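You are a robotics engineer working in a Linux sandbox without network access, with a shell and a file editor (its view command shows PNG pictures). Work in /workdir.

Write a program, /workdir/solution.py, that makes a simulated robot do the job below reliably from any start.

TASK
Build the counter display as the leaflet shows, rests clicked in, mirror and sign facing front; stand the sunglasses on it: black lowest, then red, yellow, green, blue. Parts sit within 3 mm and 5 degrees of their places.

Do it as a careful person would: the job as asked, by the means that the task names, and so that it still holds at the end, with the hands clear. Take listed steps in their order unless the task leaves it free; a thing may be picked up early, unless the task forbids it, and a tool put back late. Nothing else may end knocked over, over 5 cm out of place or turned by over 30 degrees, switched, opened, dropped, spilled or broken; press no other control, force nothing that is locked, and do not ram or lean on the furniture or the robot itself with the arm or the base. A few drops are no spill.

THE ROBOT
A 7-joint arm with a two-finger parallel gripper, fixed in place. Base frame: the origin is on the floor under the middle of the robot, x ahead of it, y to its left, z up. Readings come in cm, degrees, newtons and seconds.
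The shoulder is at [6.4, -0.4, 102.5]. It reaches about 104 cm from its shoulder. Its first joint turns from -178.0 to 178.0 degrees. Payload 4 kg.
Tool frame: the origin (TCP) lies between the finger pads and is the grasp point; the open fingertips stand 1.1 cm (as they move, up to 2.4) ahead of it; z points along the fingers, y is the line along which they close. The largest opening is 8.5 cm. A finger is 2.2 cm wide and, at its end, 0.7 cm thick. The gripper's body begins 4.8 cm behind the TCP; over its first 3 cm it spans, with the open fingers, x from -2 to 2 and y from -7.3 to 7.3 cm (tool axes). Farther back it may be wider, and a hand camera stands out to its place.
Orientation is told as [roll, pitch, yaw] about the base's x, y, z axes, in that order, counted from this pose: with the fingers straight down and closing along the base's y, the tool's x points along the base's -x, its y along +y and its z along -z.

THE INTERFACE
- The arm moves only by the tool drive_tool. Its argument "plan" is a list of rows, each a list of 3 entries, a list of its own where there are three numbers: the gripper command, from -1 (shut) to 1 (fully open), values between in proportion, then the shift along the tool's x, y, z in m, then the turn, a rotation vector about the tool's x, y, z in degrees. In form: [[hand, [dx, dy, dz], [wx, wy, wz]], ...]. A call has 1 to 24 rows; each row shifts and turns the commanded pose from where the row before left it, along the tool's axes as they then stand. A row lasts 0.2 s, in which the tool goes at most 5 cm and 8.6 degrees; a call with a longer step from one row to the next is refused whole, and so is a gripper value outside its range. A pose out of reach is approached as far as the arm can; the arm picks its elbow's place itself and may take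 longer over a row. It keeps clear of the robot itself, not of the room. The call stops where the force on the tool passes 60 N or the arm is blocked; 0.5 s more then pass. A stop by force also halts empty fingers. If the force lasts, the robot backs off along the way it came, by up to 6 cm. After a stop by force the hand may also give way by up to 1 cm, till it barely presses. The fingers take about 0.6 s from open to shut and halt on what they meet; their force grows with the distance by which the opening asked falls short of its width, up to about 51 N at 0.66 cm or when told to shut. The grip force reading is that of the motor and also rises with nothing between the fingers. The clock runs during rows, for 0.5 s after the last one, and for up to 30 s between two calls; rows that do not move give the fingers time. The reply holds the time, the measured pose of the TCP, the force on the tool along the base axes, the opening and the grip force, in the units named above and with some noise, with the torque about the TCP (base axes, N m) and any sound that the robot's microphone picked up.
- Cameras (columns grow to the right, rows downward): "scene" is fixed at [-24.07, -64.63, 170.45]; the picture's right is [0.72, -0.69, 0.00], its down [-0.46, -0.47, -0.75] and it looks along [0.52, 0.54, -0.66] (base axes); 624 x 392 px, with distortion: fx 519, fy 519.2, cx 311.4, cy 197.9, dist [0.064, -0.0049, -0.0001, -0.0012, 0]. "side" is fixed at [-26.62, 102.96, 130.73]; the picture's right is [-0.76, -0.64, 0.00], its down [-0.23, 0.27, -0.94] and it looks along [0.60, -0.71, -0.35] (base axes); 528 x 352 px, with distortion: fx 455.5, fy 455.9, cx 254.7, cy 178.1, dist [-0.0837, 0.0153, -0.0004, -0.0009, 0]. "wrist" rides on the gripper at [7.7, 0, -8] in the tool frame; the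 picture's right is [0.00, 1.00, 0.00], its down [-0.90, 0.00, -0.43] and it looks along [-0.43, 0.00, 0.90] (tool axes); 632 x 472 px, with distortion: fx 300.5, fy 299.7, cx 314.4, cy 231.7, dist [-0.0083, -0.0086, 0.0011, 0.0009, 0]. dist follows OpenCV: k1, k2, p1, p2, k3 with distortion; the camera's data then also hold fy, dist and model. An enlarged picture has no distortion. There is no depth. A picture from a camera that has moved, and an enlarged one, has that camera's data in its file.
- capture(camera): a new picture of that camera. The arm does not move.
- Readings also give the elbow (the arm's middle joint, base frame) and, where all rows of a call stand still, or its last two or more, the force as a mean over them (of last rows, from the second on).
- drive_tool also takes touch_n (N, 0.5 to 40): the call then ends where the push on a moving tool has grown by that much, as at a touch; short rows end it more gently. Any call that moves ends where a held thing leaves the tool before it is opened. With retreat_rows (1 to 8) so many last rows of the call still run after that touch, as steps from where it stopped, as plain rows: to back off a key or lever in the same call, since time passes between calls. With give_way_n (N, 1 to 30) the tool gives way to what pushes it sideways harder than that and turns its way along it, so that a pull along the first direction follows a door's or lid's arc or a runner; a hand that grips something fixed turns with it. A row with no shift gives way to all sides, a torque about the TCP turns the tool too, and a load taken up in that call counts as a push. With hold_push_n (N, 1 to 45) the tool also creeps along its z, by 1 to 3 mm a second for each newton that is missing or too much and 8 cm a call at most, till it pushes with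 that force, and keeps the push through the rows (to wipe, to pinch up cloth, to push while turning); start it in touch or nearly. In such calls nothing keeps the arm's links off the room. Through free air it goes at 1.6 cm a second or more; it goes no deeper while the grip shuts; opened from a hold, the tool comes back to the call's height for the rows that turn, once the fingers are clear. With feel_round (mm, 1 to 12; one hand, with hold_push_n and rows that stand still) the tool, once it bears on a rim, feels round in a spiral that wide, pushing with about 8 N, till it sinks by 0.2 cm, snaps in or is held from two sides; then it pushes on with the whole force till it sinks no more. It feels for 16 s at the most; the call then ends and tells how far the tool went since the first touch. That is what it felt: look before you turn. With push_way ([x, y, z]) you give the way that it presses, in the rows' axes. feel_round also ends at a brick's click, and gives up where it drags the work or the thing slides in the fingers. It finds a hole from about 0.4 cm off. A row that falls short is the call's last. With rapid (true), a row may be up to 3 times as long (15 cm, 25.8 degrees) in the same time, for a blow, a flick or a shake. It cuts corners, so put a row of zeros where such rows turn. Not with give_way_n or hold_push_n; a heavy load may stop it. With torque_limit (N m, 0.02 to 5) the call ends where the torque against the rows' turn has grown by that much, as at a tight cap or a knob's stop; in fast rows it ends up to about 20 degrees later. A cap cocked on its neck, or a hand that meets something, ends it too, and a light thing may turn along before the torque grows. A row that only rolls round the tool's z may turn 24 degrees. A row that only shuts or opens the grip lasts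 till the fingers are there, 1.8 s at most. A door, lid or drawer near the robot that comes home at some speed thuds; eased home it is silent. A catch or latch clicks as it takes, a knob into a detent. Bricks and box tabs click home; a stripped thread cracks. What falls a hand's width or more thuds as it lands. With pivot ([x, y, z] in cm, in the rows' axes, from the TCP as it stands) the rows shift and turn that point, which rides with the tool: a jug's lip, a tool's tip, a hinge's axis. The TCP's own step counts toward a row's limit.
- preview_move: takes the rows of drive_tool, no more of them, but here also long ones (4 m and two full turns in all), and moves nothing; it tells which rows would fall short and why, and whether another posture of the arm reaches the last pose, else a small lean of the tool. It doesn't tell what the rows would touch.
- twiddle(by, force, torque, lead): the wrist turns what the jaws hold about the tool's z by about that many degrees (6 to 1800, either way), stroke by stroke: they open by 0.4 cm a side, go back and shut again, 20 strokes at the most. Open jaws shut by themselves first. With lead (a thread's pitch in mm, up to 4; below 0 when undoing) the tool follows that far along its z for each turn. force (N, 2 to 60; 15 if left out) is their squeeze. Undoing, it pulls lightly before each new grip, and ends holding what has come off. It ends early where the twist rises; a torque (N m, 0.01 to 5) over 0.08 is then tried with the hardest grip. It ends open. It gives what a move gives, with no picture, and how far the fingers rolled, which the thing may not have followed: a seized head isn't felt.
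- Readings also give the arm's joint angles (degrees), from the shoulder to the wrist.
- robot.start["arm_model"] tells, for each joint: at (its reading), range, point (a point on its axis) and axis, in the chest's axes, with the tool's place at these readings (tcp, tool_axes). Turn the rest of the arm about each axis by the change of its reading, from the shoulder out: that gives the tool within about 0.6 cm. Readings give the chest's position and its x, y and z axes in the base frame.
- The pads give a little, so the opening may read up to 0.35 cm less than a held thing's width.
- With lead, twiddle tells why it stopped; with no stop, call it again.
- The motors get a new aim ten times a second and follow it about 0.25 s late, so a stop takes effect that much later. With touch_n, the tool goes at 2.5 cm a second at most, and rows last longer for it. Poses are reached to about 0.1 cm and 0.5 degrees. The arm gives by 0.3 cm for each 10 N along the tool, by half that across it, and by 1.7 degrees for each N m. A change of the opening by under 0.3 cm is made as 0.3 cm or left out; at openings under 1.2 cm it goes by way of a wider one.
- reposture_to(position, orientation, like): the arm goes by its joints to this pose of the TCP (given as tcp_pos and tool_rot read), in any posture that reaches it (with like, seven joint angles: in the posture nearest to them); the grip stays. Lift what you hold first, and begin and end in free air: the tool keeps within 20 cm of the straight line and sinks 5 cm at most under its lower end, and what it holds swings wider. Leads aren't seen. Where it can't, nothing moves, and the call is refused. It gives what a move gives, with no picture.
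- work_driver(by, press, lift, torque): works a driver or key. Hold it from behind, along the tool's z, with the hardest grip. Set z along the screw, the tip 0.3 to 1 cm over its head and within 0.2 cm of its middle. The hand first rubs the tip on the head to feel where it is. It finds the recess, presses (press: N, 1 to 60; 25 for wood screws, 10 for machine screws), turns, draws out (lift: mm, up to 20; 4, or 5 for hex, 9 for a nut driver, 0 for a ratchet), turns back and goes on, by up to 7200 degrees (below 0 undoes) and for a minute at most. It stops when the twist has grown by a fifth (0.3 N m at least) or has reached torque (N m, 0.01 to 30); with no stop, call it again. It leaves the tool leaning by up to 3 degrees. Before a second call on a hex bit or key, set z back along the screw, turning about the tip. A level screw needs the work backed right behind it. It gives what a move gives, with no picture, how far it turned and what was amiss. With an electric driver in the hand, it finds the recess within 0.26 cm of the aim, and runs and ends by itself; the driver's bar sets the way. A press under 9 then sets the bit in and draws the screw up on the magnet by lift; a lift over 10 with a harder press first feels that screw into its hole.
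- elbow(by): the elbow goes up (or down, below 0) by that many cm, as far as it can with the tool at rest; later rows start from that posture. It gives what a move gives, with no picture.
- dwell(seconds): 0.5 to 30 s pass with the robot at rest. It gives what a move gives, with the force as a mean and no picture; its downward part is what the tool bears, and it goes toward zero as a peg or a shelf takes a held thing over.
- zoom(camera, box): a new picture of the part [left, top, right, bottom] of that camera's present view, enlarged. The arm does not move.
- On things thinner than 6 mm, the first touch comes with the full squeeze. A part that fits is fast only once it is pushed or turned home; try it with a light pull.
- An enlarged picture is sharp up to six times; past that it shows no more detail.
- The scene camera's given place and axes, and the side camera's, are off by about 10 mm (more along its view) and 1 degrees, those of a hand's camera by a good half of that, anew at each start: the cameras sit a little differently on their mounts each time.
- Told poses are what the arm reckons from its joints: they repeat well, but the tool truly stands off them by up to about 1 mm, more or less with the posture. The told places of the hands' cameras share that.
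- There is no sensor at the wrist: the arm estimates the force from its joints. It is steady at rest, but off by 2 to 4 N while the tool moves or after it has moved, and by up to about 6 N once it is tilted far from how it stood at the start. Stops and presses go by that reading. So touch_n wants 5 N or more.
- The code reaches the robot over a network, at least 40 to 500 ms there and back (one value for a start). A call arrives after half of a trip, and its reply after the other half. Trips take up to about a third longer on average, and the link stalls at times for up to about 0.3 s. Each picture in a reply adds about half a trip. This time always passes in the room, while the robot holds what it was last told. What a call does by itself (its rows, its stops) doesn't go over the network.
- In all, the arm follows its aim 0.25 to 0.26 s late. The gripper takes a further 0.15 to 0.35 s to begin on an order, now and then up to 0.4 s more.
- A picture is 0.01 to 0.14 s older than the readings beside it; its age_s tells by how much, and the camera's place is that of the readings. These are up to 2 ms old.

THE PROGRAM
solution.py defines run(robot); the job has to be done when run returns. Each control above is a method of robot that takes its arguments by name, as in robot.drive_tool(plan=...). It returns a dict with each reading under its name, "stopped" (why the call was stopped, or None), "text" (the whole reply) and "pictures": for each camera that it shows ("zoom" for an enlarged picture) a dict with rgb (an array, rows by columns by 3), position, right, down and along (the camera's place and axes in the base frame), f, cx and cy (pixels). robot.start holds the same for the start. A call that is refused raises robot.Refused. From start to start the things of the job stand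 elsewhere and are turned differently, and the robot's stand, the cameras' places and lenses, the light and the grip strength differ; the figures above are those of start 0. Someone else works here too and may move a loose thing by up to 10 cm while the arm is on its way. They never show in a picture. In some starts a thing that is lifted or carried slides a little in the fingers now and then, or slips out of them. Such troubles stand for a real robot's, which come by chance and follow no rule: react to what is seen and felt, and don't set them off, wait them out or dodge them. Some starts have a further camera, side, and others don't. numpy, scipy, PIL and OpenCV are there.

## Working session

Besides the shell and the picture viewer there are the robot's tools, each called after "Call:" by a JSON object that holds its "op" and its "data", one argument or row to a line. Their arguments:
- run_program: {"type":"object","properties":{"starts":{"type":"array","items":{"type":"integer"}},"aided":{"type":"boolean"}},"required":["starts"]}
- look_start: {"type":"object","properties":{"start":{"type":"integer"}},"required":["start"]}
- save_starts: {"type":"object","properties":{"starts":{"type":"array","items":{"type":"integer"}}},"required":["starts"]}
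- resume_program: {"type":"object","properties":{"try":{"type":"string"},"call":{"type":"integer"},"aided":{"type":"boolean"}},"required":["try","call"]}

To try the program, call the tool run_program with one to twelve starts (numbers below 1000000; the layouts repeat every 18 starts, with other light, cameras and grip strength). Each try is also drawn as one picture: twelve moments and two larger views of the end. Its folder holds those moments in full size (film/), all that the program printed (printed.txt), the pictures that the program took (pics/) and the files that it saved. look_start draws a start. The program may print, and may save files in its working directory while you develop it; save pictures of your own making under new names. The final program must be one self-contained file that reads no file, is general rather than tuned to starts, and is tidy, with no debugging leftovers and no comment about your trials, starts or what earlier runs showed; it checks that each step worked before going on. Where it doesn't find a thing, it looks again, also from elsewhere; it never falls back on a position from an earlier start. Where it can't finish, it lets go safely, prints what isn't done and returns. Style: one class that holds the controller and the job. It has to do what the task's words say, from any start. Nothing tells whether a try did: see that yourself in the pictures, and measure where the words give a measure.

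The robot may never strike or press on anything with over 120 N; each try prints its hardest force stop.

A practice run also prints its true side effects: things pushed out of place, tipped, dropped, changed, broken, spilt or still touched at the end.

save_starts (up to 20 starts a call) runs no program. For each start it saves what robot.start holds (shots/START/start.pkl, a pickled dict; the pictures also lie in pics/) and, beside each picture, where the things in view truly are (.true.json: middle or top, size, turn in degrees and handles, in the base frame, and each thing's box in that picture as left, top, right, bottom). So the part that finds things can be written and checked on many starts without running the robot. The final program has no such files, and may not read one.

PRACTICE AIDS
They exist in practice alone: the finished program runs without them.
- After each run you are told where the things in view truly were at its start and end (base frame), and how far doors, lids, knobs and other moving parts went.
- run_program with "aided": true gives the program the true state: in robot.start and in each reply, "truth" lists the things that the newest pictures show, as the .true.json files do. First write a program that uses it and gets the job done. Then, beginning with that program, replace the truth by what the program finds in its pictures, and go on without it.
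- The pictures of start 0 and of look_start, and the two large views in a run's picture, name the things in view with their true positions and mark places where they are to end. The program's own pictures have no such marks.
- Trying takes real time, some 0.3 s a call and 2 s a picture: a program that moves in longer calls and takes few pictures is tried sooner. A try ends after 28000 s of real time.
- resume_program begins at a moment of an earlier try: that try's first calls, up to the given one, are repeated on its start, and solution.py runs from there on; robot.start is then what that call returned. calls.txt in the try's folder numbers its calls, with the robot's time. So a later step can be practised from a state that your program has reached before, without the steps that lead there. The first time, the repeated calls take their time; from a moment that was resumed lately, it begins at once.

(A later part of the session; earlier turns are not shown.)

```bash
cd /workdir && cat src/e_job.py
```

```text
    def look_from(self, target, extent, distance, heading, lean=(0, 0)):
        """Takes the camera to a free place at this distance from a point of the tray's frame, with
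        about this lean of the tool, and pictures a box of this half size round the point."""
        sight = np.radians(7)
        spot = self.lens.seat[:3, 3] + distance * np.array([-np.sin(sight), 0, np.cos(sight)])
        changes = sorted(itertools.product(range(-40, 41, 5), repeat=2), key=np.linalg.norm)
        poses = np.array([turn("x", lean[0] + a) @ turn("y", lean[1] + b) @ turn("z", heading) @ DOWN
                          for a, b in changes])
        poses[:, :3, 3] = apply(self.tray, target) - poses[:, :3, :3] @ spot
        merit = np.minimum(self.posture(poses)[0], 1) + self.gaps(poses, 3)
        self.travel(poses[np.argmax(merit.round(1))])
        return self.look(apply(self.tray, target + CORNERS[:, :3] * extent))

    def overview(self):
        """Pictures of the whole tray, each zone from two sides."""
        zones = (((-2, -31, 1), (19, 12, 2), 36, -270, (-8, 5)), ((0, 0, 2), (16, 12, 1), 40, -270, (-15, -10)),
                 ((-2, -31, 1), (19, 12, 2), 36, -180, (5, -22)), ((-2, 29, 1), (19, 13, 1), 36, -180, (0, -25)),
                 ((-2, 29, 1), (19, 13, 1), 36, -90, (8, 12)), ((0, 0, 2), (16, 12, 1), 40, -90, (15, -10)))
        return [self.look_from(*zone) for zone in zones]

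    def set_tray(self, pose):
        self.tray = shift(*pose[:3, 3]) @ turn("z", np.degrees(np.arctan2(pose[1, 0], pose[0, 0])))

    def find_tray(self):
        """Looks for the base from high up, from one place after another. Gives the view."""
        height = self.shoulder[2] + 10
        self.lift(max(height + 4 - self.tool[2, 3], 0))
        self.straighten(shift(46, 10, height + 3) @ turn("z", -180) @ DOWN)
        for x, y in ((52, 10), (52, -12), (52, 32), (62, 10), (42, 20)):
            self.travel(self.eased(shift(x, y, height) @ turn("z", -180) @ turn("y", 20) @ DOWN))
            view = self.look()
            prior = stiffness([3, 3, 3, 0.3, 0.3, 5])
            fits = [fit([view], [BASE], guess @ inverse(BASE_SEAT), prior, view.hand, 1.5)
                    for guess in base_guesses(view)]
            best = max(fits, key=lambda found: found.support, default=None)
            if best and best.support > 0.5:
                self.set_tray(best.pose)
                return view
        return None

    def survey(self):
        """Finds the tray, learns its colour and the camera's true seat, and finds the parts."""
        first = self.find_tray()
        if first is None:
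            return False
        self.room = self.tray @ SURROUNDINGS
        for name, known in KINDS.items():
            for part, home in zip([part for part in self.parts if part.name == name], known.homes):
                part.pose = home
        views = self.overview()
        grid = np.array(list(itertools.product(range(-16, 16), range(-39, 40), [0])))
        colours = []
        for view in views:
            points = apply(self.tray, grid)
            points = points[visible(view, points, self.solids())]
            colours.append(tones(sample(view.smooth, project(view, points)[0][None])[0]))
        self.wood = np.median(np.concatenate(colours), axis=0)
        for view in views + [first]:
            view.wood = self.wood
        for shapes, reaches in (([BASE], (1.6, 1.0, 0.6, 0.3)), ([BASE, TRAY], (0.3, 0.15, 0.1))):
            pose, self.mount, support = calibrate(views + [first], shapes, self.tray, self.solids(),
                                                  self.mount, reaches)
            self.set_tray(pose)
        self.room = self.tray @ SURROUNDINGS
        self.take_stock(views)
        return support > 0.4

    def sighting(self, views, part, pose, play, reach=0.5):
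        """Fits a part to the pictures near a pose; play counts along level axes."""
        return fit(views, [part.shape], pose, level_stiffness(play, part.shape, pose),
                   self.solids(part), reach)

    def recognise(self, views, part, pose, reach=0.5):
        """Takes the part to be near this pose if the pictures bear that out."""
        tilt = 1.5 if part.name in ("glasses", "mirror", "sign") else 0.5
        found = self.sighting(views, part, pose, (0.4, 0.4, 0.08, 0.5, tilt, 3), reach)
        good = found.support > 0.36 and found.count >= 20
        if good:
            self.put(part, found.pose)
        return good

    def free_homes(self, part):
        others = [other.pose for other in self.parts
                  if other.name == part.name and other.pose is not None and other is not self.held]
        return [home for home in part.kind.homes
                if all(difference(home, pose)[0] > 1 for pose in others)]

    def take_stock(self, views):
        """Checks where the loose parts are, and searches the pictures for those that are not."""
        loose = [part for part in self.parts if part.place is None and part is not self.held]
        gone = [part for part in loose
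                if part.pose is not None and not self.recognise(views, part, self.pose_of(part))]
        for part in gone:
            part.pose = None
        for part in loose:
            if part.pose is None:
                any(self.recognise(views, part, self.tray @ home) for home in self.free_homes(part))
        for name in KINDS:
            missing = [part for part in loose if part.name == name and part.pose is None]
            if missing:
                self.search(views, missing)

    def search(self, views, missing):
        """Looks for parts of one kind that lie somewhere on the tray."""
        part = missing[0]
        standing = np.concatenate([self.tray @ BASE.solids] + [
            self.pose_of(other) @ other.shape.solids for other in self.parts if other.pose is not None])
        finds = []
        for pair in flat_guesses(views, self.tray, part.shape, part.kind.stances, standing,
                                 limit=len(missing) + 7):
            pair = [self.sighting(views, part, self.tray @ pose, (0.6, 0.6, 0.08, 0.3, 0.3, 8), 0.6)
                    for pose in pair]
            merits = [found.support + surplus(views, part.shape, found.pose, rival.pose, standing) / 40
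                      for found, rival in (pair, pair[::-1])]
            found = pair[int(np.argmax(merits))]
            found.filling = filling(views, part.shape, found.pose, standing)
            if found.support > 0.4 and found.filling > 0.7:
                finds.append(found)
        taken = np.zeros((0, 4, 4))
        for found in sorted(finds, key=lambda found: -found.support - found.filling):
            body = found.pose @ part.shape.solids
            if missing and clearance(body[None], taken)[0] > -0.4:
                self.put(missing.pop(), found.pose)
                taken = np.concatenate([taken, body])

    def outline(self, part, pose):
        return (pose @ part.shape.solids)[:, :3] @ CORNERS.T

    def look_at(self, part, *poses, margin=1.5):
        """A picture enlarged to the part at these poses."""
        return self.look(np.concatenate([self.outline(part, pose).swapaxes(1, 2) for pose in poses]), margin)

    def track_display(self, view, hosts, without):
        """Fits the base with all that stands on it to a picture, and then the hosts one by one."""
        shapes = [BASE] + [moved(part.shape, part.pose) for part in self.built.values() if part is not without]
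        prior = stiffness((0.25, 0.25, 0.06, 0.03, 0.03, 0.3))
        found = fit([view], shapes, self.tray, prior, self.solids(), 0.5)
        if found.support < 0.35 or found.count < 30:
            return False
        self.set_tray(found.pose)
        for host in hosts:
            pose = self.pose_of(host)
            found = fit([view], [host.shape], pose, stiffness(host.kind.slack), self.solids(host), 0.3)
            if found.support > 0.4:
                self.put(host, found.pose)
        return True

    def track_held(self, view):
        """Fits the held part to a picture: it may have slid along the pads or turned between them."""
        part = self.held
        loose = 3 if part.name == "glasses" else 1
        prior = stiffness((0.3, 0.06 * loose, 0.2, 0.7 * loose, 2, 0.7 * loose), inverse(part.pose))
        found = fit([view], [part.shape], self.pose_of(part), prior, self.solids(part), 0.5)
        if found.support > 0.3:
            self.put(part, found.pose)
        return found.support > 0.3

    # ------------------------------------------------------------------------ planning

    def hosts(self, place):
        """The parts that carry the part of this place."""
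        name, number = place
        if name in ("rest", "glasses"):
            return [self.built["shelf", number]]
        return [self.built["side", side] for side in (0, 1)] if name in ("shelf", "mirror") else []

    def seat(self, place):
        """Where the part of this place belongs, in the tray's frame."""
        name, number = place
        if name == "side":
            return BASE_SEAT @ shift(0.9, (8.2, -8.2)[number], -1.1)
        if name == "sign":
            return BASE_SEAT @ shift(-13.4, 0, -1.1)
        if name in ("rest", "glasses"):
            return self.hosts(place)[0].pose @ shift(-0.1 if name == "rest" else -0.6, 0, 0.9)
        point = (12, 0, 15.2) if name == "mirror" else (STEP_RUN * number - 10.6, 0, STEP_RISE * number + 2.7)
        left, right = (apply(side.pose, point) for side in self.hosts(place))
        return shift(*(left + right) / 2) @ turn("z", np.degrees(np.arctan2(*(left - right)[:2] * (-1, 1))))

    def tool_for(self, part, grip, tilt, placing):
        """The tool's pose in the part's frame. A part that is set in tilts with the hand; one that
        is taken tilts as far as its holder lets it, and the pads make up the rest."""
        if placing:
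            return about((0, 0, part.kind.nose), turn("y", -tilt)) @ grip.pose
        play = min(tilt, part.kind.play)
        return turn("y", -play) @ about(grip.contact, turn("y", play - tilt)) @ grip.pose

    def righted(self, grip, tilt):
        """Where a tilted hand, with the grip loosened, has pushed the part upright."""
        return shift(0.2 * (tilt > 3)) @ about(grip.contact, turn("y", -tilt)) @ grip.pose

    def access(self, part, pose, tilts=(0,), placing=False):
        """For each grip of the part at this pose of the tray's frame: what it costs to have the
        hand there (infinite where it can't be), and the tilt to use."""
        known, obstacles = part.kind, self.solids(part)
        choices = list(itertools.product(known.grips, tilts))
        tools = self.tray @ pose @ np.array([self.tool_for(part, *choice, placing) for choice in choices])
        last = self.tray @ pose @ np.array([self.righted(*choice) for choice in choices]) if placing else tools
        rise = known.entry + 0.5 if placing else known.lift
        poses = np.stack([tools, shift(0, 0, rise) @ tools, last, last @ shift(0, 0, -2)], 1)
        room, _, roll = (value.reshape(-1, 4) for value in self.posture(poses.reshape(-1, 4, 4)))
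        costs = (np.tile(np.subtract(tilts, tilts[0]), len(known.grips)) ** 2 / (30 if placing else 12)
                 + np.maximum(1 - room.min(1), 0) + np.maximum(np.abs(roll[:, 0]) - 160, 0) / 8)
        costs[room[:, :3].min(1) < 0] = np.inf
        widths = np.repeat([grip.width for grip in known.grips], len(tilts))
        for width in set(widths):
            chosen = (widths == width) & np.isfinite(costs)
            if chosen.any():
                bodies = poses[chosen].reshape(-1, 1, 4, 4) @ hand_boxes(width + (0.9 if placing else known.spread))
                fingers, rest = (clearance(body, obstacles, 0.8).reshape(-1, 4).min(1)
                                 for body in (bodies[:, :4], bodies[:, 4:]))
                costs[chosen] += np.where((fingers < 0.03) | (rest < 0.15), np.inf,
                                          15 * np.maximum(0.25 - fingers, 0) + 25 * (0.8 - rest) ** 2)
        costs = costs.reshape(len(known.grips), -1)
        return costs.min(1), np.array(tilts)[costs.argmin(1)]

    def stages(self, part):
        """Poses at which a part can be set down to be gripped anew."""
        poses = [home @ turn("z", flip) for home in self.free_homes(part)
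                 for flip in ((0, 180) if part.name == "rest" else (0,))]
        obstacles = grown(self.solids(part), 0.01)
        spots = [shift(x, y, 0) for y in (29, 25, 33) for x in (-3, -9, 3)]
        for spot in spots if part.kind.stances else []:
            lying = [spot @ turn("z", yaw) @ stance for yaw in range(0, 360, 45) for stance in part.kind.stances]
            bodies = (shift(0, 0, 0.6) @ self.tray @ np.array(lying))[:, None] @ part.shape.solids
            free = clearance(bodies, obstacles) > 0.5
            if free.mean() > 0.7:
                return poses + list(itertools.compress(lying, free))
        return poses

    def plan(self, part, place, staged):
        """The first move of the cheapest way to bring a part to its place, or None."""
        known = part.kind
        own = np.array([grip.cost + 6 * sum(grip is other for other in part.failed) for grip in known.grips])
        taking, pick_tilts = self.access(part, part.pose, known.pick_tilts)
        stages = [None] + (self.stages(part) if staged else [])
        setting = [self.access(part, self.seat(place), known.place_tilts, True)]
        setting += [self.access(part, pose) for pose in stages[1:]]
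        costs = np.array([cost for cost, _ in setting])
        if part.name == "rest":
            costs[0] += [0 if grip.width == 1.2 and grip.pose[2, 2] < -0.8 else 25 for grip in known.grips]
        onward = np.r_[0, np.full(len(stages) - 1, np.inf)]
        for _ in range(2):
            hops = (own + costs[:, None] + costs).min(2) + 12 + onward
            onward[1:] = hops.min(1)[1:]
        totals = own + taking + costs + onward[:, None]
        stage, grip = np.unravel_index(np.argmin(totals), totals.shape)
        if not np.isfinite(totals[stage, grip]):
            return None
        return Record(part=part, grip=known.grips[grip], cost=totals[stage, grip], pick_tilt=pick_tilts[grip],
                      place_tilt=setting[stage][1][grip], stage=stages[stage], place=None if stage else place)

    def choose(self, place):
        """The best next move toward filling a place."""
        name, number = place
        parts = [self.built[place]] if place in self.built else [
            part for part in self.parts if part.name == name and part.place is None
            and part.pose is not None and part.colour in (None, GLASSES_ORDER[number])]
        for staged in (False, True):
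            moves = [move for move in (self.plan(part, place, staged) for part in parts) if move]
            best = min(moves, key=lambda move: move.cost, default=None)
            if best and (staged or best.cost < 25 or name != "rest"):
                return best
        return None

    # ------------------------------------------------------------------------ handling

    def pick(self, move):
        """Takes the part and draws it clear. Tells whether it is in the hand."""
        part, grip = move.part, move.grip
        hold = self.tool_for(part, grip, move.pick_tilt, False)
        expected = self.pose_of(part)
        self.opening = grip.width + part.kind.spread
        if not self.travel(self.eased(expected @ hold @ shift(0, 0, -5.5))):
            return False
        if not self.recognise([self.look_at(part, expected)], part, expected, 0.7):
            part.pose = None
            return False
        if max(np.divide(difference(expected, self.pose_of(part)), (0.6, 5))) > 1:
            return False
        goal, free = self.pose_of(part) @ hold, self.force
        path = [self.eased(goal @ shift(0, 0, -back)) for back in (4.5, 2.5, 0)]
        if self.follow(path, pace=0.8, touch_n=10):
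            self.settle(goal)
        self.unload(free)
        if difference(self.tool, goal)[0] < 0.45:
            self.set_opening(0.0)
        if self.opening == 0 and abs(self.width - grip.width + 0.05) < 0.2 + 0.2 * grip.width:
            self.take_over(part, grip)
            if self.lift(part.kind.lift, pace=0.5, touch_n=14):
                return True
        part.failed.append(grip)
        self.let_go(part, grip)
        return False

    def take_over(self, part, grip):
        """Counts the part as held: flat between the pads, and along them where it was seen."""
        offset = untwist(inverse(self.tool) @ self.pose_of(part) @ grip.pose)
        self.held, part.pose = part, twist(offset * (1, 0, 1, 0, 1, 0)) @ inverse(grip.pose)
        self.built.pop(part.place, None)
        part.place = None

    def release(self, opening):
        part = self.held
        if part:
            pose, self.held = self.pose_of(part), None
            self.put(part, pose)
        self.set_opening(opening)

    def let_go(self, part, grip):
        """Opens the fingers and draws them off the part."""
        self.release(grip.width + 1.1)
        self.follow([self.eased(self.aim @ shift(0, 0, -back)) for back in (2.5, 5)], pace=0.8, touch_n=12)

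    def goal_of(self, move):
        return self.tray @ (self.seat(move.place) if move.place else move.stage)

    def carry_pose(self, move, height):
        """The tool's pose with the held part at this height over its goal."""
        tilt = about((0, 0, move.part.kind.nose), turn("y", -move.place_tilt))
        return shift(0, 0, height) @ self.goal_of(move) @ tilt @ inverse(move.part.pose)

    def height_left(self, move):
        return self.tool[2, 3] - self.carry_pose(move, 0)[2, 3]

    def line_up(self, move, heights):
        """Brings the held part over its goal, by sight of both. Tells whether it is still held."""
        part = move.part
        for height in heights:
            if not self.travel(self.eased(self.carry_pose(move, part.kind.entry + height))) and self.stopped:
                return False
            view = self.look_at(part, self.pose_of(part), self.goal_of(move), margin=2 + height)
            if not self.track_held(view) and self.width < move.grip.width - 0.25:
                return False
            if move.place:
                self.track_display(view, self.hosts(move.place), part)
        return True

    def lower(self, move, feel):
        """Lowers the part until it bears on something. Gives the force in free air."""
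        entry = move.part.kind.entry
        self.follow([self.carry_pose(move, entry + 0.5)], pace=0.6)
        self.settle(self.carry_pose(move, entry + 0.5))
        free = self.force
        self.follow([self.carry_pose(move, -0.25)], pace=0.3, touch_n=7)
        if feel and self.height_left(move) > move.part.kind.caught:
            self.run_rows([self.aim] * 3, hold_push_n=9, feel_round=3.5,
                          push_way=(-self.aim[2, :3]).tolist())
        return free

    def press(self, free, limit):
        """Presses down, harder and harder, until something clicks."""
        for _ in range(8):
            load = self.force[2] - free[2]
            if "snap" in self.heard or load > limit - 3:
                break
            self.lift(-min(0.6, (limit - load) / 24), pace=0.3)
        return "snap" in self.heard

    def set_upright(self, move):
        """Loosens the grip so that the part slides home, and pushes it upright if it went in tilted."""
        part, grip, tilt = move.part, move.grip, move.place_tilt
        contact = apply(self.pose_of(part), grip.contact)
        push = apply(self.goal_of(move) @ shift(0.2), grip.contact) - contact
        self.release(grip.width + 0.85)
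        if tilt > 3:
            self.follow([shift(*push[:2], 0) @ self.aim], pace=0.3, touch_n=8)
            self.follow([self.eased(shift(-0.3, 0, 2.3) @ self.aim)], pace=0.6)
        self.put(part, self.goal_of(move))

    def insert(self, move):
        """Sets the held part into its place or on its stage, and lets go of it."""
        part, grip = move.part, move.grip
        for attempt in range(4):
            if not self.line_up(move, (0.6,) if attempt else (2.2, 0.6)):
                self.held, part.pose = None, None
                self.set_opening(3.0)
                return False
            self.heard = ""
            free = self.lower(move, feel=attempt > 0)
            if self.height_left(move) < part.kind.caught:
                break
            self.unload(free)
            if attempt < 3:
                self.lift(0.8, pace=0.5)
        if move.place and part.name == "rest":
            part.clicked = self.press(free, 42)
        self.unload(free)
        self.set_upright(move)
        self.let_go(part, grip)
        if move.place:
            self.built[move.place], part.place = part, move.place
        return True

    def push_home(self, part):
        """Presses a rest that stands in its socket with the shut fingertips until it clicks."""
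        tips = self.pose_of(part) @ shift(-0.5, 0, 1.9 + tip_ahead(0))
        self.opening = 0.0
        choices = [tips @ turn("z", heading) @ DOWN for heading in (180, 0)]
        goal = max(choices, key=lambda pose: self.gaps([shift(0, 0, 3) @ pose])[0])
        self.travel(shift(0, 0, 3) @ goal)
        self.heard, free = "", self.force
        self.follow([shift(0, 0, -0.3) @ goal], pace=0.4, touch_n=8)
        part.clicked = self.press(free, 54)
        self.unload(free)
        self.lift(4)

    def seated(self, place, views):
        """Tells whether the pictures show the part of this place in its seat."""
        part, seat = self.built[place], self.tray @ self.seat(place)
        finds = [self.sighting(views, part, shift(0, 0, rise) @ seat, (0.3, 0.3, 0.25, 2, 2, 2))
                 for rise in (0, 0.7 * part.kind.entry)]
        found = max(finds, key=lambda found: found.support)
        if found.support < 0.33:
            return False
        self.put(part, found.pose)
        middle = part.shape.edges.reshape(-1, 3).mean(0)
        distance = np.linalg.norm(apply(found.pose, middle) - apply(seat, middle))
        limits = (0.45, 7) if part.name == "glasses" else (0.28, 3.5)
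        if distance > limits[0] or difference(found.pose, seat)[1] > limits[1]:
            return False
        self.put(part, fit(views, [part.shape], seat, stiffness(part.kind.slack), self.solids(part), 0.3).pose)
        return True

    def check(self, place):
        """Looks at a part that has just been set in, and presses a rest that has not clicked."""
        part = self.built[place]
        if part.name == "rest" and not part.clicked:
            self.push_home(part)
        view = self.look_at(part, self.pose_of(part), margin=3)
        self.track_display(view, self.hosts(place), part)
        return self.seated(place, [view])

    # ------------------------------------------------------------------------ the job

    def fill(self, place):
        """Brings a part into a place, with as many tries as it takes, within reason."""
        searches = 0
        for _ in range(10):
            move = self.choose(place)
            if move is None:
                searches += 1
                if searches > 2:
                    break
                self.take_stock(self.overview())
            elif self.pick(move) and self.insert(move) and move.place and self.check(place):
                return True
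        return False

    def build(self):
        """Does the job. Gives what is left undone."""
        if not self.survey():
            return PLACES
        for index, place in enumerate(PLACES):
            if not self.fill(place):
                return PLACES[index:]
        return []

    def finish(self):
        """Draws the hand clear of the work."""
        self.release(max(self.opening, 3.0))
        self.lift(6)
        if self.tray is not None:
            self.travel(self.eased(self.tray @ shift(-8, 0, 38) @ turn("z", attitude(self.aim)[1]) @ DOWN))


def run(robot):
    builder = DisplayBuilder(robot)
    undone = builder.build()
    builder.finish()
    if undone:
        print("Not done:", ", ".join(f"{name} {number + 1}" for name, number in undone))
```

```bash
cd /workdir && cat devhook.py dv.py pl.py tn.py sh.py build.sh
```

```text
import pickle, time, traceback
np.set_printoptions(precision=2,suppress=True,linewidth=170)
def P6(T): return '[%.2f %.2f %.2f | %.1f %.1f %.1f]'%(*T[:3,3],*Rotation.from_matrix(T[:3,:3]).as_euler('xyz',degrees=True))
LOG=open('log.txt','w')
def log(*a): print(*a,file=LOG,flush=True)
_fit=fit; LAST=[]
def fit(*a,**k):
    r=_fit(*a,**k); LAST.append(r); del LAST[:-5]; return r
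class Dev(DisplayBuilder):
    n=0; calls=0; notes=[]
    def state(s): return dict(tray=s.tray,mount=s.mount,wood=s.wood,room=s.room,opening=s.opening,parts=[(p.name,p.colour,p.pose,p.place,p is s.held) for p in s.parts])
    def look(s,*a,**k):
        v=super().look(*a,**k); Dev.n+=1; v.n=Dev.n
        pickle.dump(dict(rgb=v.rgb,told=v.told,f=v.f,centre=v.centre,tool=s.tool,width=s.width,**s.state()),open('v%03d.pkl'%Dev.n,'wb'))
        log('   v%d t%.0f'%(Dev.n,s.last['t']),'q',s.joints.round().astype(int),'w',s.width)
        return v
    def read(s,r):
        super().read(r); s.last=r
        if r.get('stopped') or s.fell_short or 'heard' in r.get('text',''): log('   ! t%.1f'%r['t'],r['tcp_pos'],r['force'],'w',r['width'],[l[:130] for l in r['text'].split('\n') if l.startswith(('stop','out','heard','fel'))])
    def survey(s):
        r=super().survey(); log('tray',P6(s.tray),'mount',P6(s.mount),'wood',s.wood,r); return r
    def take_stock(s,views):
        super().take_stock(views)
        for p in s.parts:
            if p.place is None: log('  stock',p.name,p.colour or '',None if p.pose is None else P6(p.pose))
    def choose(s,place):
        t=time.time(); m=super().choose(place); pickle.dump(s.state(),open('s_%.0f.pkl'%s.last['t'],'wb'))
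        if m: log('MOVE t%.1f'%s.last['t'],place,'from',P6(m.part.pose),'grip',m.grip.width,m.grip.contact,'dir',m.grip.pose[:3,2],'cam',m.grip.pose[:3,0].round(),'tilts',m.pick_tilt,m.place_tilt,'cost %.1f'%m.cost,'' if m.place else 'stage '+P6(m.stage),'%.1fs'%(time.time()-t))
        else: log('NO MOVE',place); Dev.notes.append('nomove %s%d'%place)
        return m
    def recognise(s,views,part,pose,reach=.5):
        r=super().recognise(views,part,pose,reach)
        if len(views)==1: log('   seen',r,'%.2f %d'%(LAST[-1].support,LAST[-1].count),P6(inverse(pose)@LAST[-1].pose))
        return r
    def pick(s,m):
        r=super().pick(m); log('   picked',r,'w',s.width,'F',s.force)
        if not r: Dev.notes.append('nopick %s t%.0f'%(m.part.name,s.last['t']))
        return r
    def track_held(s,v):
        a=s.held.pose; r=super().track_held(v); log('   held',r,'%.2f %d'%(LAST[-1].support,LAST[-1].count),P6(inverse(a)@s.held.pose)); return r
    def track_display(s,v,hosts,without):
        a=s.tray; h=[p.pose for p in hosts]; r=super().track_display(v,hosts,without); f=LAST[-1-len(hosts)*r]
        log('   disp',r,'%.2f %d'%(f.support,f.count),P6(inverse(a)@s.tray),*[P6(inverse(q)@p.pose) for q,p in zip(h,hosts)]); return r
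    def lower(s,m,feel):
        f=super().lower(m,feel); log('   lowered left %.2f'%s.height_left(m),'F',s.force-f,'lat',(s.tool-s.carry_pose(m,0))[:2,3])
        if feel: Dev.notes.append('retry %s t%.0f'%(m.part.name,s.last['t']))
        return f
    def press(s,free,limit):
        z=s.tool[2,3]; r=super().press(free,limit); log('   press',r,'F',s.force-free,'dz %.2f'%(s.tool[2,3]-z))
        if not r: Dev.notes.append('noclick t%.0f'%s.last['t'])
        return r
    def seated(s,place,views):
        r=super().seated(place,views); seat=s.tray@s.seat(place); F=LAST[-3:-1] if r else LAST[-2:]
        log('   seated',r,*['%.2f %d %s'%(f.support,f.count,P6(inverse(seat)@f.pose)) for f in F])
        if not r: Dev.notes.append('unseated %s%d t%.0f'%(*place,s.last['t']))
        return r
DisplayBuilder=Dev; _run=run
def run(robot):
    t=time.time()
    try: _run(robot)
    except Exception: log(traceback.format_exc()); print(traceback.format_exc()[-600:])
    print('notes',Dev.notes,'real %.0f'%(time.time()-t))
"""dev helpers"""
import pickle,sys,json,glob
exec(''.join(open('/workdir/src/'+f).read() for f in ('a_geo.py','b_parts.py','c_vis.py')))
np.set_printoptions(precision=2,suppress=True,linewidth=170)
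M0=twist(np.r_[.066,-.153,.571,np.radians([.05,.311,.204])])
def oldview(f,mount=M0):
    d=pickle.load(open(f,'rb')); p=dict(list(d['pictures'].values())[0])
    if 'dist' in p:
        K=np.array([[p['f'],0,p['cx']],[0,p['fy'],p['cy']],[0,0,1]]); K2=K.copy(); K2[1,1]=p['f']
        p['rgb']=cv2.undistort(p['rgb'],K,np.array(p['dist'],float),None,K2)
    c=camera_pose(p); m=shift(7.7,0,-8.05); m[:3,:3]=np.array([[0,1,0],[-0.903,0,-0.43],[-0.43,0,0.903]]).T
    T=d['T'] if 'T' in d else c@inverse(m)
    v=make_view(p,T@hand_boxes(d.get('w',8.5))[:13],None); v.pose=v.told@mount; return v
def draw(v,items,extra=None,im=None,col=(255,0,255)):
    im=v.rgb[:,:,::-1].copy() if im is None else im
    S=np.concatenate([p@m.solids for m,p in items]+([extra] if extra is not None else []))
    for m,p in items:
        P,_=edge_samples(v,m,p,S,4)
        for q in project(v,apply(p,P))[0]: cv2.circle(im,tuple(int(round(a*16)) for a in q),11,col,-1,cv2.LINE_AA,4)
    return im
def sheet(ims,cols,scale=1,out='/workdir/v/a.png'):
    ims=[cv2.resize(i,(int(632*scale),int(472*scale)),interpolation=cv2.INTER_AREA) for i in ims]
    ims+=[ims[0]*0]*(-len(ims)%cols)
    cv2.imwrite(out,np.vstack([np.hstack(ims[i:i+cols]) for i in range(0,len(ims),cols)]))
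def P6(T): return '[%.2f %.2f %.2f | %.2f %.2f %.2f]'%(*T[:3,3],*Rotation.from_matrix(T[:3,:3]).as_euler('xyz',degrees=True))
def load(f,mount=None):
    d=pickle.load(open(f,'rb'))
    t=d['told']; p=dict(rgb=d['rgb'],position=t[:3,3],right=t[:3,0],down=t[:3,1],along=t[:3,2],f=d['f'],cx=d['centre'][0],cy=d['centre'][1])
    v=make_view(p,d['tool']@grown(hand_boxes(d['width'])[:13],.15),d.get('wood')); v.pose=v.told@(d['mount'] if mount is None else mount); v.d=d; return v
def tinted(k,t): m=MODELS[k]; return Record(solids=m.solids,edges=m.edges,tint=TINTS[t])
def spans(views,span,tint,poses,solids,reach=.5):
    """refine the six faces of a box seen at these poses"""
    s=np.array(span,float); s0=s.copy()
    for r in(reach,reach,reach/2,.2,.12,.1):
        A=np.eye(6)*4; b=4*(s0-s); n=np.zeros(6); m=Record(solids=boxes(s),edges=box_edges(*s),tint=TINTS[tint])
        for pose in poses:
          for f in gather(views,[m],pose,solids,r):
            sig=np.maximum(r/2/f.scale,.9)[:,None]; sh=f.strength*np.exp(-.5*(f.offsets/sig)**2); sh/=sh.sum(1,keepdims=True)+.12; w=sh.sum(1); pull=(sh*f.offsets).sum(1)*f.scale
            nn=np.c_[f.across,-((f.pixels-f.view.centre)*f.across).sum(1)/f.view.f]@f.view.pose[:3,:3].T@pose[:3,:3]
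            J=np.repeat(nn,2,1)*(np.abs(np.repeat(f.points,2,1)-s)<1e-6); A+=J.T@(J*w[:,None]); b+=J.T@pull; n+=(J**2*w[:,None]).sum(0)
        s=s+np.linalg.solve(A,b)
    return s,n.round()
MODELS={k:v.shape for k,v in KINDS.items()}; MODELS['base']=base_model(); MODELS['board']=TRAY

def shape_of(name,colour=None): return tinted(name,colour) if colour else MODELS[name]
def items_of(d): return [(shape_of(n,c),(d['tool'] if h else d['tray'])@p) for n,c,p,pl,h in d['parts'] if p is not None]+[(BASE,d['tray'])]
def show(run,ns,cols=3,scale=.8,over=False):
    import glob; r=glob.glob('/workdir/runs/%s*'%run)[0]; ims=[]
    for n in ns:
        v=load(r+'/v%03d.pkl'%n); im=draw(v,items_of(v.d),v.d['tray']@TRAY.solids) if over else v.rgb[:,:,::-1].copy()
        cv2.putText(im,str(n),(5,25),0,.9,(0,255,0),2); ims.append(im)
    sheet(ims,cols,scale)
import pickle,time,sys
from solution import *
np.set_printoptions(precision=1,suppress=True,linewidth=170)
MID=[(50.1,7.5),(55,12.5),(50,2.5),(60,17.5),(50,12.5),(60,12.5),(60,22.5),(45,17.5),(60,7.5),(60,12.5),(55,12.5),(50,2.5),(50,2.5),(65,7.5),(50,12.5),(55,12.5),(60,12.5),(60,17.5)]
def mk(n):
    s=DisplayBuilder(Record(start=pickle.load(open(f'shots/{n}/start.pkl','rb'))))
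    s.tray=shift(MID[n][0]+.3,MID[n][1],75); s.room=s.tray@SURROUNDINGS
    for name,k in KINDS.items():
        H=k.homes or [shift(-15.5+6*i,28,0) for i in range(5)]
        if name=='glasses': H=[H[i] for i in(3,0,4,1,2)]
        for p,h in zip([p for p in s.parts if p.name==name],H): p.pose=h
    return s
def desc(m):
    g=m.grip; d=g.pose[:3,2]; l=np.degrees(np.arctan2(d[0]+d[1],-d[2]))
    return '%s y%.0f l%.0f c%s t%d/%d $%.0f%s'%(m.part.name[:2],g.contact[1],l,'+-'[int(g.pose[0,0]+g.pose[1,0]<0)],m.pick_tilt,m.place_tilt,m.cost,'' if m.place else '>stage w%.1f'%g.width)
def go(s):
    out=[]
    for place in PLACES:
        for _ in range(4):
            m=s.choose(place)
            if not m: out.append('NONE %s'%(place,)); p=[p for p in s.parts if p.name==place[0] and p.place is None and p.colour in(None,GLASSES_ORDER[place[1]])][0]; break
            out.append(desc(m)); p=m.part
            if m.place: break
            p.pose=m.stage
        p.pose=s.seat(place); p.place=place; s.built[place]=p
    return out
if __name__=='__main__':
  for n in map(int,sys.argv[1:]):
    t=time.time(); print(n,' | '.join(go(mk(n))),'%.1fs'%(time.time()-t))
exec(open('dv.py').read())
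rng=np.random.default_rng(0)
for run,ns,K,m in(('015_start0',range(1,8),shift(50.34,7.51,74.95),[.09,-.09,.64,.19,.3,.17]),('014_start14',(1,4,5,10,11,12,13),shift(50.25,12.63,74.95),[.02,-.36,-.31,.06,-.93,-.11])):
    V=[load('runs/%s/v%03d.pkl'%(run,n),twist(np.r_[m[:3],np.radians(m[3:])])) for n in ns]
    homes=[(k,p) for k in('side','sign','mirror','glasses') for p in KINDS[k].homes]+[('rest',p) for p in KINDS['rest'].homes[1:]]+[('shelf',shift(-15.5+6*k,28,0)) for k in range(5)]+[('base',shift(0,0,1.6)),('board',np.eye(4))]
    S=np.concatenate([K@p@MODELS[k].solids for k,p in homes])
    def tn(P,S):
        out=[]
        for v in V:
            s=visible(v,P,S)
            if s.any(): out.append(tones(sample(v.smooth,project(v,P[s])[0][None])[0]))
        return np.concatenate(out)
    P=apply(K,np.c_[rng.uniform(-17,16,3000),rng.uniform(-40,40,3000),np.zeros(3000)]); T=tn(P,grown(S,.01)@shift()); wood=np.median(T,0); print('wood',wood,np.percentile(T-wood,[3,15,85,97],axis=0).T.ravel())
    R={}
    for i,(k,p) in enumerate(homes[:-1]):
        m=MODELS[k]; So=np.concatenate([K@q@MODELS[kk].solids for j,(kk,q) in enumerate(homes) if j!=i])
        if k=='glasses': e=m.edges[(m.edges[...,2]>4.5).all(1)].mean(1); P=e*(0,1,1)+np.c_[.0135*e[:,1]**2-.35,0*e[:,0],0*e[:,0]-.25]; k+=str(i)
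        elif k=='mirror': P=np.c_[np.zeros(50),np.linspace(-9,9,50),np.full(50,10.85)]
        else: P=np.concatenate([apply(b,rng.uniform(-.6,.6,(60,3))) for b in m.solids])
        R.setdefault(k,[]).append(tn(apply(K@p,P),So)-wood)
    for k in R: print(k,np.percentile(np.concatenate(R[k]),[3,15,85,97],axis=0).T.ravel())
exec(open('/workdir/dv.py').read())
a=sys.argv[1:]; over='o' in a; a=[x for x in a if x!='o']; ns=list(map(int,a[1:])); c=min(len(ns),3) if len(ns)!=4 else 2
show(a[0],ns,c,.75 if c==3 else 1,over)
#!/bin/bash
cd /workdir; cat src/a_geo.py src/b_parts.py src/c_vis.py src/d_ctl.py src/e_job.py "$@" > solution.py; python3 -c "import solution"
```

View /workdir/start0/pics/000_scene.png

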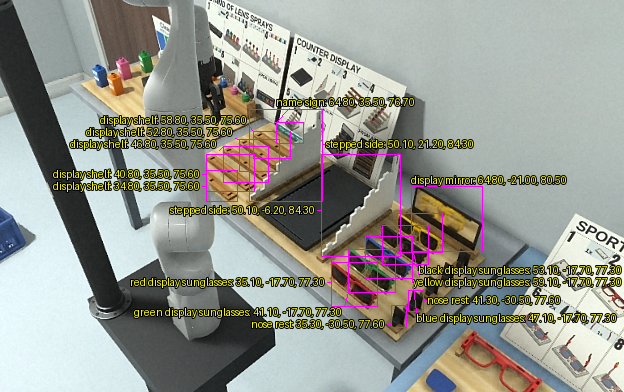

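```bash
cd /workdir && wc -l runs/015_start0/log.txt && sed -n 1,45p runs/015_start0/log.txt | cut -c1-220; echo ...; sed -n 100,200p runs/015_start0/log.txt | cut -c1-240
```

```text
281 runs/015_start0/log.txt
   v1 t12 q [ 17   7   1  87   6  66 -17] w 8.53
   v2 t16 q [  1  27  25  75  -2  82 -69] w 8.53
   v3 t19 q [  48   16   13   84   14   80 -126] w 8.53
   v4 t24 q [-79   8 -25 109 -21  56  65] w 8.53
   v5 t28 q [ 32  23 -50  99  46  68 -98] w 8.53
   v6 t33 q [  5  58 -76  44  43 105  37] w 8.53
   v7 t36 q [ -69   49 -110   95   41   84   51] w 8.53
  stock side  [-0.20 13.70 0.12 | 0.2 0.0 0.0]
  stock side  [-0.19 -13.71 0.13 | -0.0 0.1 -0.1]
  stock shelf  [-9.20 28.02 0.08 | -0.1 -0.0 -179.3]
  stock shelf  [-15.42 28.04 0.03 | 0.0 -0.1 180.0]
  stock shelf  [8.63 28.02 -0.07 | -0.0 -0.1 -0.1]
  stock shelf  [2.62 28.03 -0.07 | -0.0 -0.0 -0.0]
  stock shelf  [-3.34 28.04 -0.04 | 0.0 -0.0 180.0]
  stock rest  [-14.96 -38.00 0.90 | -0.0 0.0 -0.1]
  stock rest  [-8.95 -37.99 0.90 | -0.0 -0.0 0.3]
  stock rest  [-2.95 -37.97 0.89 | -0.0 -0.0 -0.4]
  stock rest  [3.05 -38.00 0.88 | 0.0 -0.0 -0.2]
  stock rest  [9.05 -38.01 0.87 | -0.0 -0.1 -0.3]
  stock sign  [14.65 28.05 0.10 | -0.0 0.0 -0.0]
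  stock mirror  [14.58 -28.54 0.10 | 0.0 -0.2 -0.0]
  stock glasses black [2.70 -25.20 0.00 | -0.0 4.2 -0.2]
  stock glasses red [-15.31 -25.19 0.00 | -0.0 3.9 -0.1]
  stock glasses yellow [8.68 -25.24 0.03 | 0.1 3.8 -0.0]
  stock glasses green [-9.32 -25.25 0.01 | 0.0 4.0 -0.1]
  stock glasses blue [-3.39 -25.23 -0.02 | -0.0 4.6 -0.1]
tray [50.31 7.50 75.40 | 0.0 0.0 0.1] mount [0.17 -0.10 0.18 | 0.1 0.2 0.2] wood [4.96 0.17 0.4 ] True
MOVE t35.8 ('side', 0) from [-0.20 13.70 0.12 | 0.2 0.0 0.0] grip 0.6 [3.8 0.  9.6] dir [ 0.  0. -1.] cam [-1.  0.  0.] tilts 0 0 cost 0.3  0.0s
   v8 t42 q [-11  67 -90  80  66  94 110] w 2.55
   seen True 0.79 188 [-0.05 0.05 0.01 | 0.0 0.0 0.1]
   picked True w 0.61 F [ 0.3 -0.8 -3.3]
   v9 t50 q [-18  68 -90  84  68  92 114] w 0.61
   held True 0.72 166 [-0.01 0.10 0.08 | -0.0 0.1 -0.3]
   disp True 0.73 245 [-0.10 -0.01 0.03 | 0.0 0.0 0.0]
   v10 t51 q [-18  69 -89  85  69  90 114] w 0.61
   held True 0.73 163 [0.00 -0.02 0.02 | -0.1 -0.2 0.1]
   disp True 0.74 275 [-0.05 0.03 0.02 | 0.0 0.0 -0.1]
   ! t56.5 [54.91, 15.64, 86.51] [0.3, 0.6, -0.3] w 0.61 ["stopped in row 7: the force on the tool changed by as much as was asked; the commanded pose now lies on the row's line, as far alo"]
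   lowered left 0.13 F [0.4 1.  1.5] lat [0.05 0.01]
   v11 t62 q [-18  66 -90  83  66  93 115] w 1.8
   disp True 0.76 292 [-0.00 -0.01 0.01 | 0.0 0.0 -0.0]
   seated True 0.78 188 [0.05 0.03 0.12 | -0.0 -0.6 0.0] 0.72 186 [0.08 0.02 0.88 | -0.1 -0.9 -0.1]
MOVE t62.3 ('side', 1) from [-0.19 -13.71 0.13 | -0.0 0.1 -0.1] grip 0.6 [3.8 0.  9.6] dir [ 0.  0. -1.] cam [-1.  0.  0.] tilts 0 0 cost 4.0  0.0s
   v12 t66 q [-46  70 -98  89  70  98 133] w 2.61
   seen True 0.75 190 [-0.00 0.03 -0.01 | -0.0 -0.0 0.2]
...
   lowered left -0.01 F [-2.2  1.5  5.6] lat [-0.02 -0.06]
   v27 t198 q [  -3   25  -18  108   10   48 -109] w 4.23
   disp True 0.70 739 [-0.02 0.02 -0.00 | 0.0 0.0 0.0] [0.00 0.00 0.00 | -0.0 -0.0 -0.0] [0.00 -0.00 0.00 | -0.0 0.0 0.0]
   seated True 0.86 224 [0.01 -0.05 0.02 | 0.0 -0.2 0.1] 0.75 230 [-0.02 -0.01 0.44 | 1.8 2.0 0.2]
MOVE t197.8 ('shelf', 2) from [-3.34 28.04 -0.04 | 0.0 -0.0 180.0] grip 3 [0.   0.   0.22] dir [ 0.  0. -1.] cam [-0. -1.  0.] tilts 0 0 cost 0.0  0.0s
   v28 t206 q [ 13  56 -55  81  48  67  15] w 4.64
   seen True 0.64 242 [0.10 -0.26 0.04 | 0.2 0.0 -0.1]
   picked False w 4.09 F [ 1.2  0.9 -1. ]
MOVE t217.7 ('shelf', 2) from [-3.44 28.29 0.01 | 0.2 -0.0 179.8] grip 3 [0.   0.   0.22] dir [ 0.  0. -1.] cam [0. 1. 0.] tilts 0 0 cost 0.0  0.0s
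   v29 t224 q [  35   44  -11   82   10   55 -138] w 4.61
   seen False 0.21 243 [0.10 0.15 0.02 | -0.1 0.0 -1.3]
   picked False w 4.61 F [-0.5 -0.4  1.3]
MOVE t224.5 ('shelf', 2) from [-15.64 27.94 0.03 | 0.1 -0.0 179.5] grip 3 [0.   0.   0.41] dir [ 0.   -0.17 -0.98] cam [-0. -1.  0.] tilts 0 0 cost 0.8  0.0s
   v30 t231 q [  7  46 -60 110  51  45  -3] w 4.61
   seen False 0.19 246 [0.36 -0.49 0.00 | -0.0 0.0 -1.8]
   picked False w 4.61 F [ 1.5 -0.2  0.5]
NO MOVE ('shelf', 2)
   v31 t238 q [-28  28 -22  75  18  83 -85] w 4.61
   v32 t242 q [  15   19  -32   85   28   83 -139] w 4.61
   v33 t246 q [-116   46 -100  109   38   62    6] w 4.61
   v34 t251 q [  28   25  -55  100   49   69 -101] w 4.61
   v35 t255 q [  4  59 -80  47  46 105  36] w 4.61
   v36 t258 q [ -68   54 -114   97   46   87   46] w 4.61
  stock shelf  [-14.28 28.35 0.02 | -0.0 -0.0 178.9]
  stock shelf  [-7.90 28.29 -0.08 | 0.0 0.0 179.6]
  stock shelf  [-1.98 28.22 -0.01 | -0.0 0.1 -0.2]
  stock rest  [-15.10 -37.90 0.90 | -0.0 0.0 -0.2]
  stock rest  [-9.10 -37.92 0.89 | -0.1 -0.1 0.4]
  stock rest  [-3.11 -37.90 0.88 | -0.0 -0.1 -0.4]
  stock rest  [2.92 -37.92 0.83 | 0.0 -0.1 0.0]
  stock rest  [8.98 -37.94 0.87 | -0.0 -0.1 -0.3]
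  stock sign  [14.56 28.16 0.10 | -0.0 -0.0 -0.0]
  stock mirror  [14.52 -28.46 0.09 | 0.0 -0.3 -0.0]
  stock glasses black [2.83 -25.19 0.04 | -0.1 2.7 0.2]
  stock glasses red [-15.34 -25.12 -0.00 | 0.0 3.1 -0.1]
  stock glasses yellow [8.63 -25.17 0.01 | 0.1 3.6 -0.2]
  stock glasses green [-9.41 -25.16 -0.01 | 0.0 3.9 -0.1]
  stock glasses blue [-3.45 -25.15 -0.08 | -0.1 4.3 -0.2]
MOVE t257.8 ('shelf', 2) from [-14.28 28.35 0.02 | -0.0 -0.0 178.9] grip 3 [0.   0.   0.22] dir [ 0.  0. -1.] cam [0. 1. 0.] tilts 0 0 cost 0.0  0.0s
   v37 t266 q [  33   39  -27   98   22   48 -160] w 4.61
   seen True 0.58 242 [0.03 0.14 0.00 | -0.0 0.1 -0.1]
   picked True w 2.99 F [ 0.4  0.  -2.2]
   v38 t282 q [-30  46 -67  98  45  68  40] w 2.99
   held True 0.56 230 [0.18 0.03 -0.01 | -0.3 -0.5 -0.2]
   disp True 0.73 708 [0.06 0.22 0.01 | 0.0 0.0 0.0] [0.02 -0.00 0.00 | -0.0 0.0 -0.0] [0.01 0.00 0.00 | -0.2 0.0 0.0]
   v39 t284 q [-29  48 -66  98  47  67  40] w 2.99
   held True 0.59 231 [0.05 0.04 -0.05 | -0.2 -0.1 0.0]
   disp True 0.72 853 [0.01 0.03 -0.01 | 0.0 0.0 -0.0] [0.00 -0.00 0.01 | 0.0 0.0 0.0] [0.00 -0.00 0.00 | -0.0 0.0 0.0]
   lowered left -0.03 F [-1.3  1.   5. ] lat [0.02 0.06]
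   v40 t295 q [-30  46 -69  95  44  71  42] w 4.23
   disp True 0.73 995 [-0.03 -0.00 0.02 | 0.0 0.0 -0.0] [-0.02 -0.00 0.00 | -0.0 -0.0 -0.0] [-0.01 -0.00 0.00 | 0.1 0.0 -0.0]
   seated True 0.66 223 [0.01 0.02 -0.03 | -0.6 0.7 0.1] 0.63 226 [0.01 0.02 0.11 | 0.2 1.3 0.1]
MOVE t295.4 ('shelf', 3) from [-1.98 28.22 -0.01 | -0.0 0.1 -0.2] grip 3 [0.   0.   0.22] dir [ 0.  0. -1.] cam [0. 1. 0.] tilts 0 0 cost 0.0  0.0s
   v41 t299 q [ 13  58 -56  78  49  69  16] w 4.64
   seen True 0.78 239 [0.03 -0.13 0.02 | -0.2 0.0 -0.1]
   ! t305.3 [48.54, 35.83, 78.3] [0.9, -0.1, 1.4] w 2.03 ['stops so far: 1, the hardest at 60 N', 'stopped in row 1: the force on the tool passed its limit at 60 N (the readings are from after the stop); the commanded pose is now']
   picked False w 4.12 F [-0.2  0.2 -1.7]
MOVE t309.3 ('shelf', 3) from [-7.90 28.29 -0.08 | 0.0 0.0 179.6] grip 3 [0.   0.   0.41] dir [ 0.   -0.17 -0.98] cam [-0. -1.  0.] tilts 0 0 cost 0.8  0.0s
   v42 t311 q [  4  53 -61  98  50  53   8] w 4.61
   seen True 0.59 241 [-0.03 0.19 0.05 | 0.2 0.0 -0.0]
   picked True w 2.99 F [0.5 0.4 0.3]
   v43 t327 q [   4   35  -18   83   21   69 -118] w 2.99
   held True 0.58 195 [0.08 0.13 0.03 | 0.1 -0.3 -0.1]
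   disp True 0.63 670 [-0.10 -0.21 0.01 | 0.0 0.0 -0.0] [-0.03 -0.00 0.00 | 0.0 -0.0 0.0] [0.00 0.02 0.01 | 0.1 0.0 -0.0]
   v44 t329 q [   4   35  -18   85   22   66 -119] w 2.99
   held True 0.58 196 [0.00 0.03 -0.02 | -0.3 0.0 0.0]
   disp True 0.64 845 [-0.01 0.03 0.02 | 0.0 0.0 0.0] [-0.00 -0.00 0.00 | 0.0 -0.0 0.0] [0.01 0.01 0.00 | 0.0 0.0 -0.0]
   lowered left -0.04 F [-0.8 -0.4  3.5] lat [ 0.1  -0.01]
   v45 t339 q [   5   34  -17   82   20   71 -118] w 4.15
   disp True 0.64 950 [-0.01 -0.00 -0.01 | 0.0 0.0 -0.1] [-0.01 -0.00 0.00 | -0.1 -0.0 0.0] [-0.03 0.01 0.00 | 0.0 0.0 0.0]
   seated True 0.66 216 [0.05 -0.00 0.00 | 0.0 0.3 0.1] 0.65 216 [0.04 -0.01 0.11 | -0.5 0.9 0.1]
MOVE t338.9 ('shelf', 4) from [-1.94 28.09 0.01 | -0.2 0.1 -0.3] grip 3 [0.   0.   0.41] dir [ 0.   -0.17 -0.98] cam [-0. -1.  0.] tilts 0 0 cost 0.8  0.0s
   v46 t342 q [  36   52  -18   68   22   71 -148] w 4.55
   seen False 0.17 243 [0.02 0.12 0.00 | 0.0 -0.0 -1.0]
   picked False w 4.55 F [-0.6  0.8  0.2]
NO MOVE ('shelf', 4)
   v47 t348 q [-22  26 -13  77  15  82 -83] w 4.55
   v48 t351 q [  21   18  -24   85   25   82 -136] w 4.55
   v49 t356 q [-117   39  -94  109   30   58   14] w 4.55
   v50 t361 q [  29   25  -55  101   50   69 -102] w 4.55
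   v51 t365 q [  4  59 -79  47  45 104  36] w 4.55
   v52 t368 q [ -68   53 -113   96   45   87   47] w 4.55
  stock shelf  [0.92 28.23 -0.09 | -0.0 -0.0 0.3]
  stock rest  [-14.94 -38.00 0.90 | -0.1 0.1 0.1]
  stock rest  [-8.94 -37.99 0.89 | -0.1 -0.1 0.2]
  stock rest  [-2.95 -37.98 0.87 | -0.0 -0.2 -0.3]
  stock rest  [3.07 -37.99 0.79 | 0.0 -0.1 -0.1]
  stock rest  [9.10 -37.97 0.86 | -0.0 -0.1 -0.6]
  stock sign  [14.57 28.13 0.10 | -0.0 -0.0 0.1]
  stock mirror  [14.63 -28.50 0.09 | 0.0 -0.3 0.1]
  stock glasses black [3.03 -25.24 0.05 | -0.1 1.2 0.3]
  stock glasses red [-15.17 -25.22 -0.01 | 0.0 2.9 -0.0]
  stock glasses yellow [8.75 -25.21 -0.02 | 0.2 3.5 -0.1]
  stock glasses green [-9.27 -25.21 -0.03 | 0.1 4.0 -0.1]
  stock glasses blue [-3.33 -25.23 -0.12 | -0.1 4.6 0.2]
MOVE t368.2 ('shelf', 4) from [0.92 28.23 -0.09 | -0.0 -0.0 0.3] grip 3 [0.   0.   0.41] dir [ 0.   -0.17 -0.98] cam [-0. -1.  0.] tilts 0 0 cost 0.8  0.0s
   v53 t377 q [  32   56  -26   62   29   75 -148] w 4.55
   seen True 0.70 243 [-0.06 -0.03 0.07 | 0.2 0.0 -0.0]
   picked True w 2.96 F [ 0.6  0.2 -1.9]
   v54 t389 q [   0   40  -26   70   26   78 -118] w 2.96
   held True 0.81 198 [0.08 -0.04 0.05 | -0.4 -0.3 0.5]
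```

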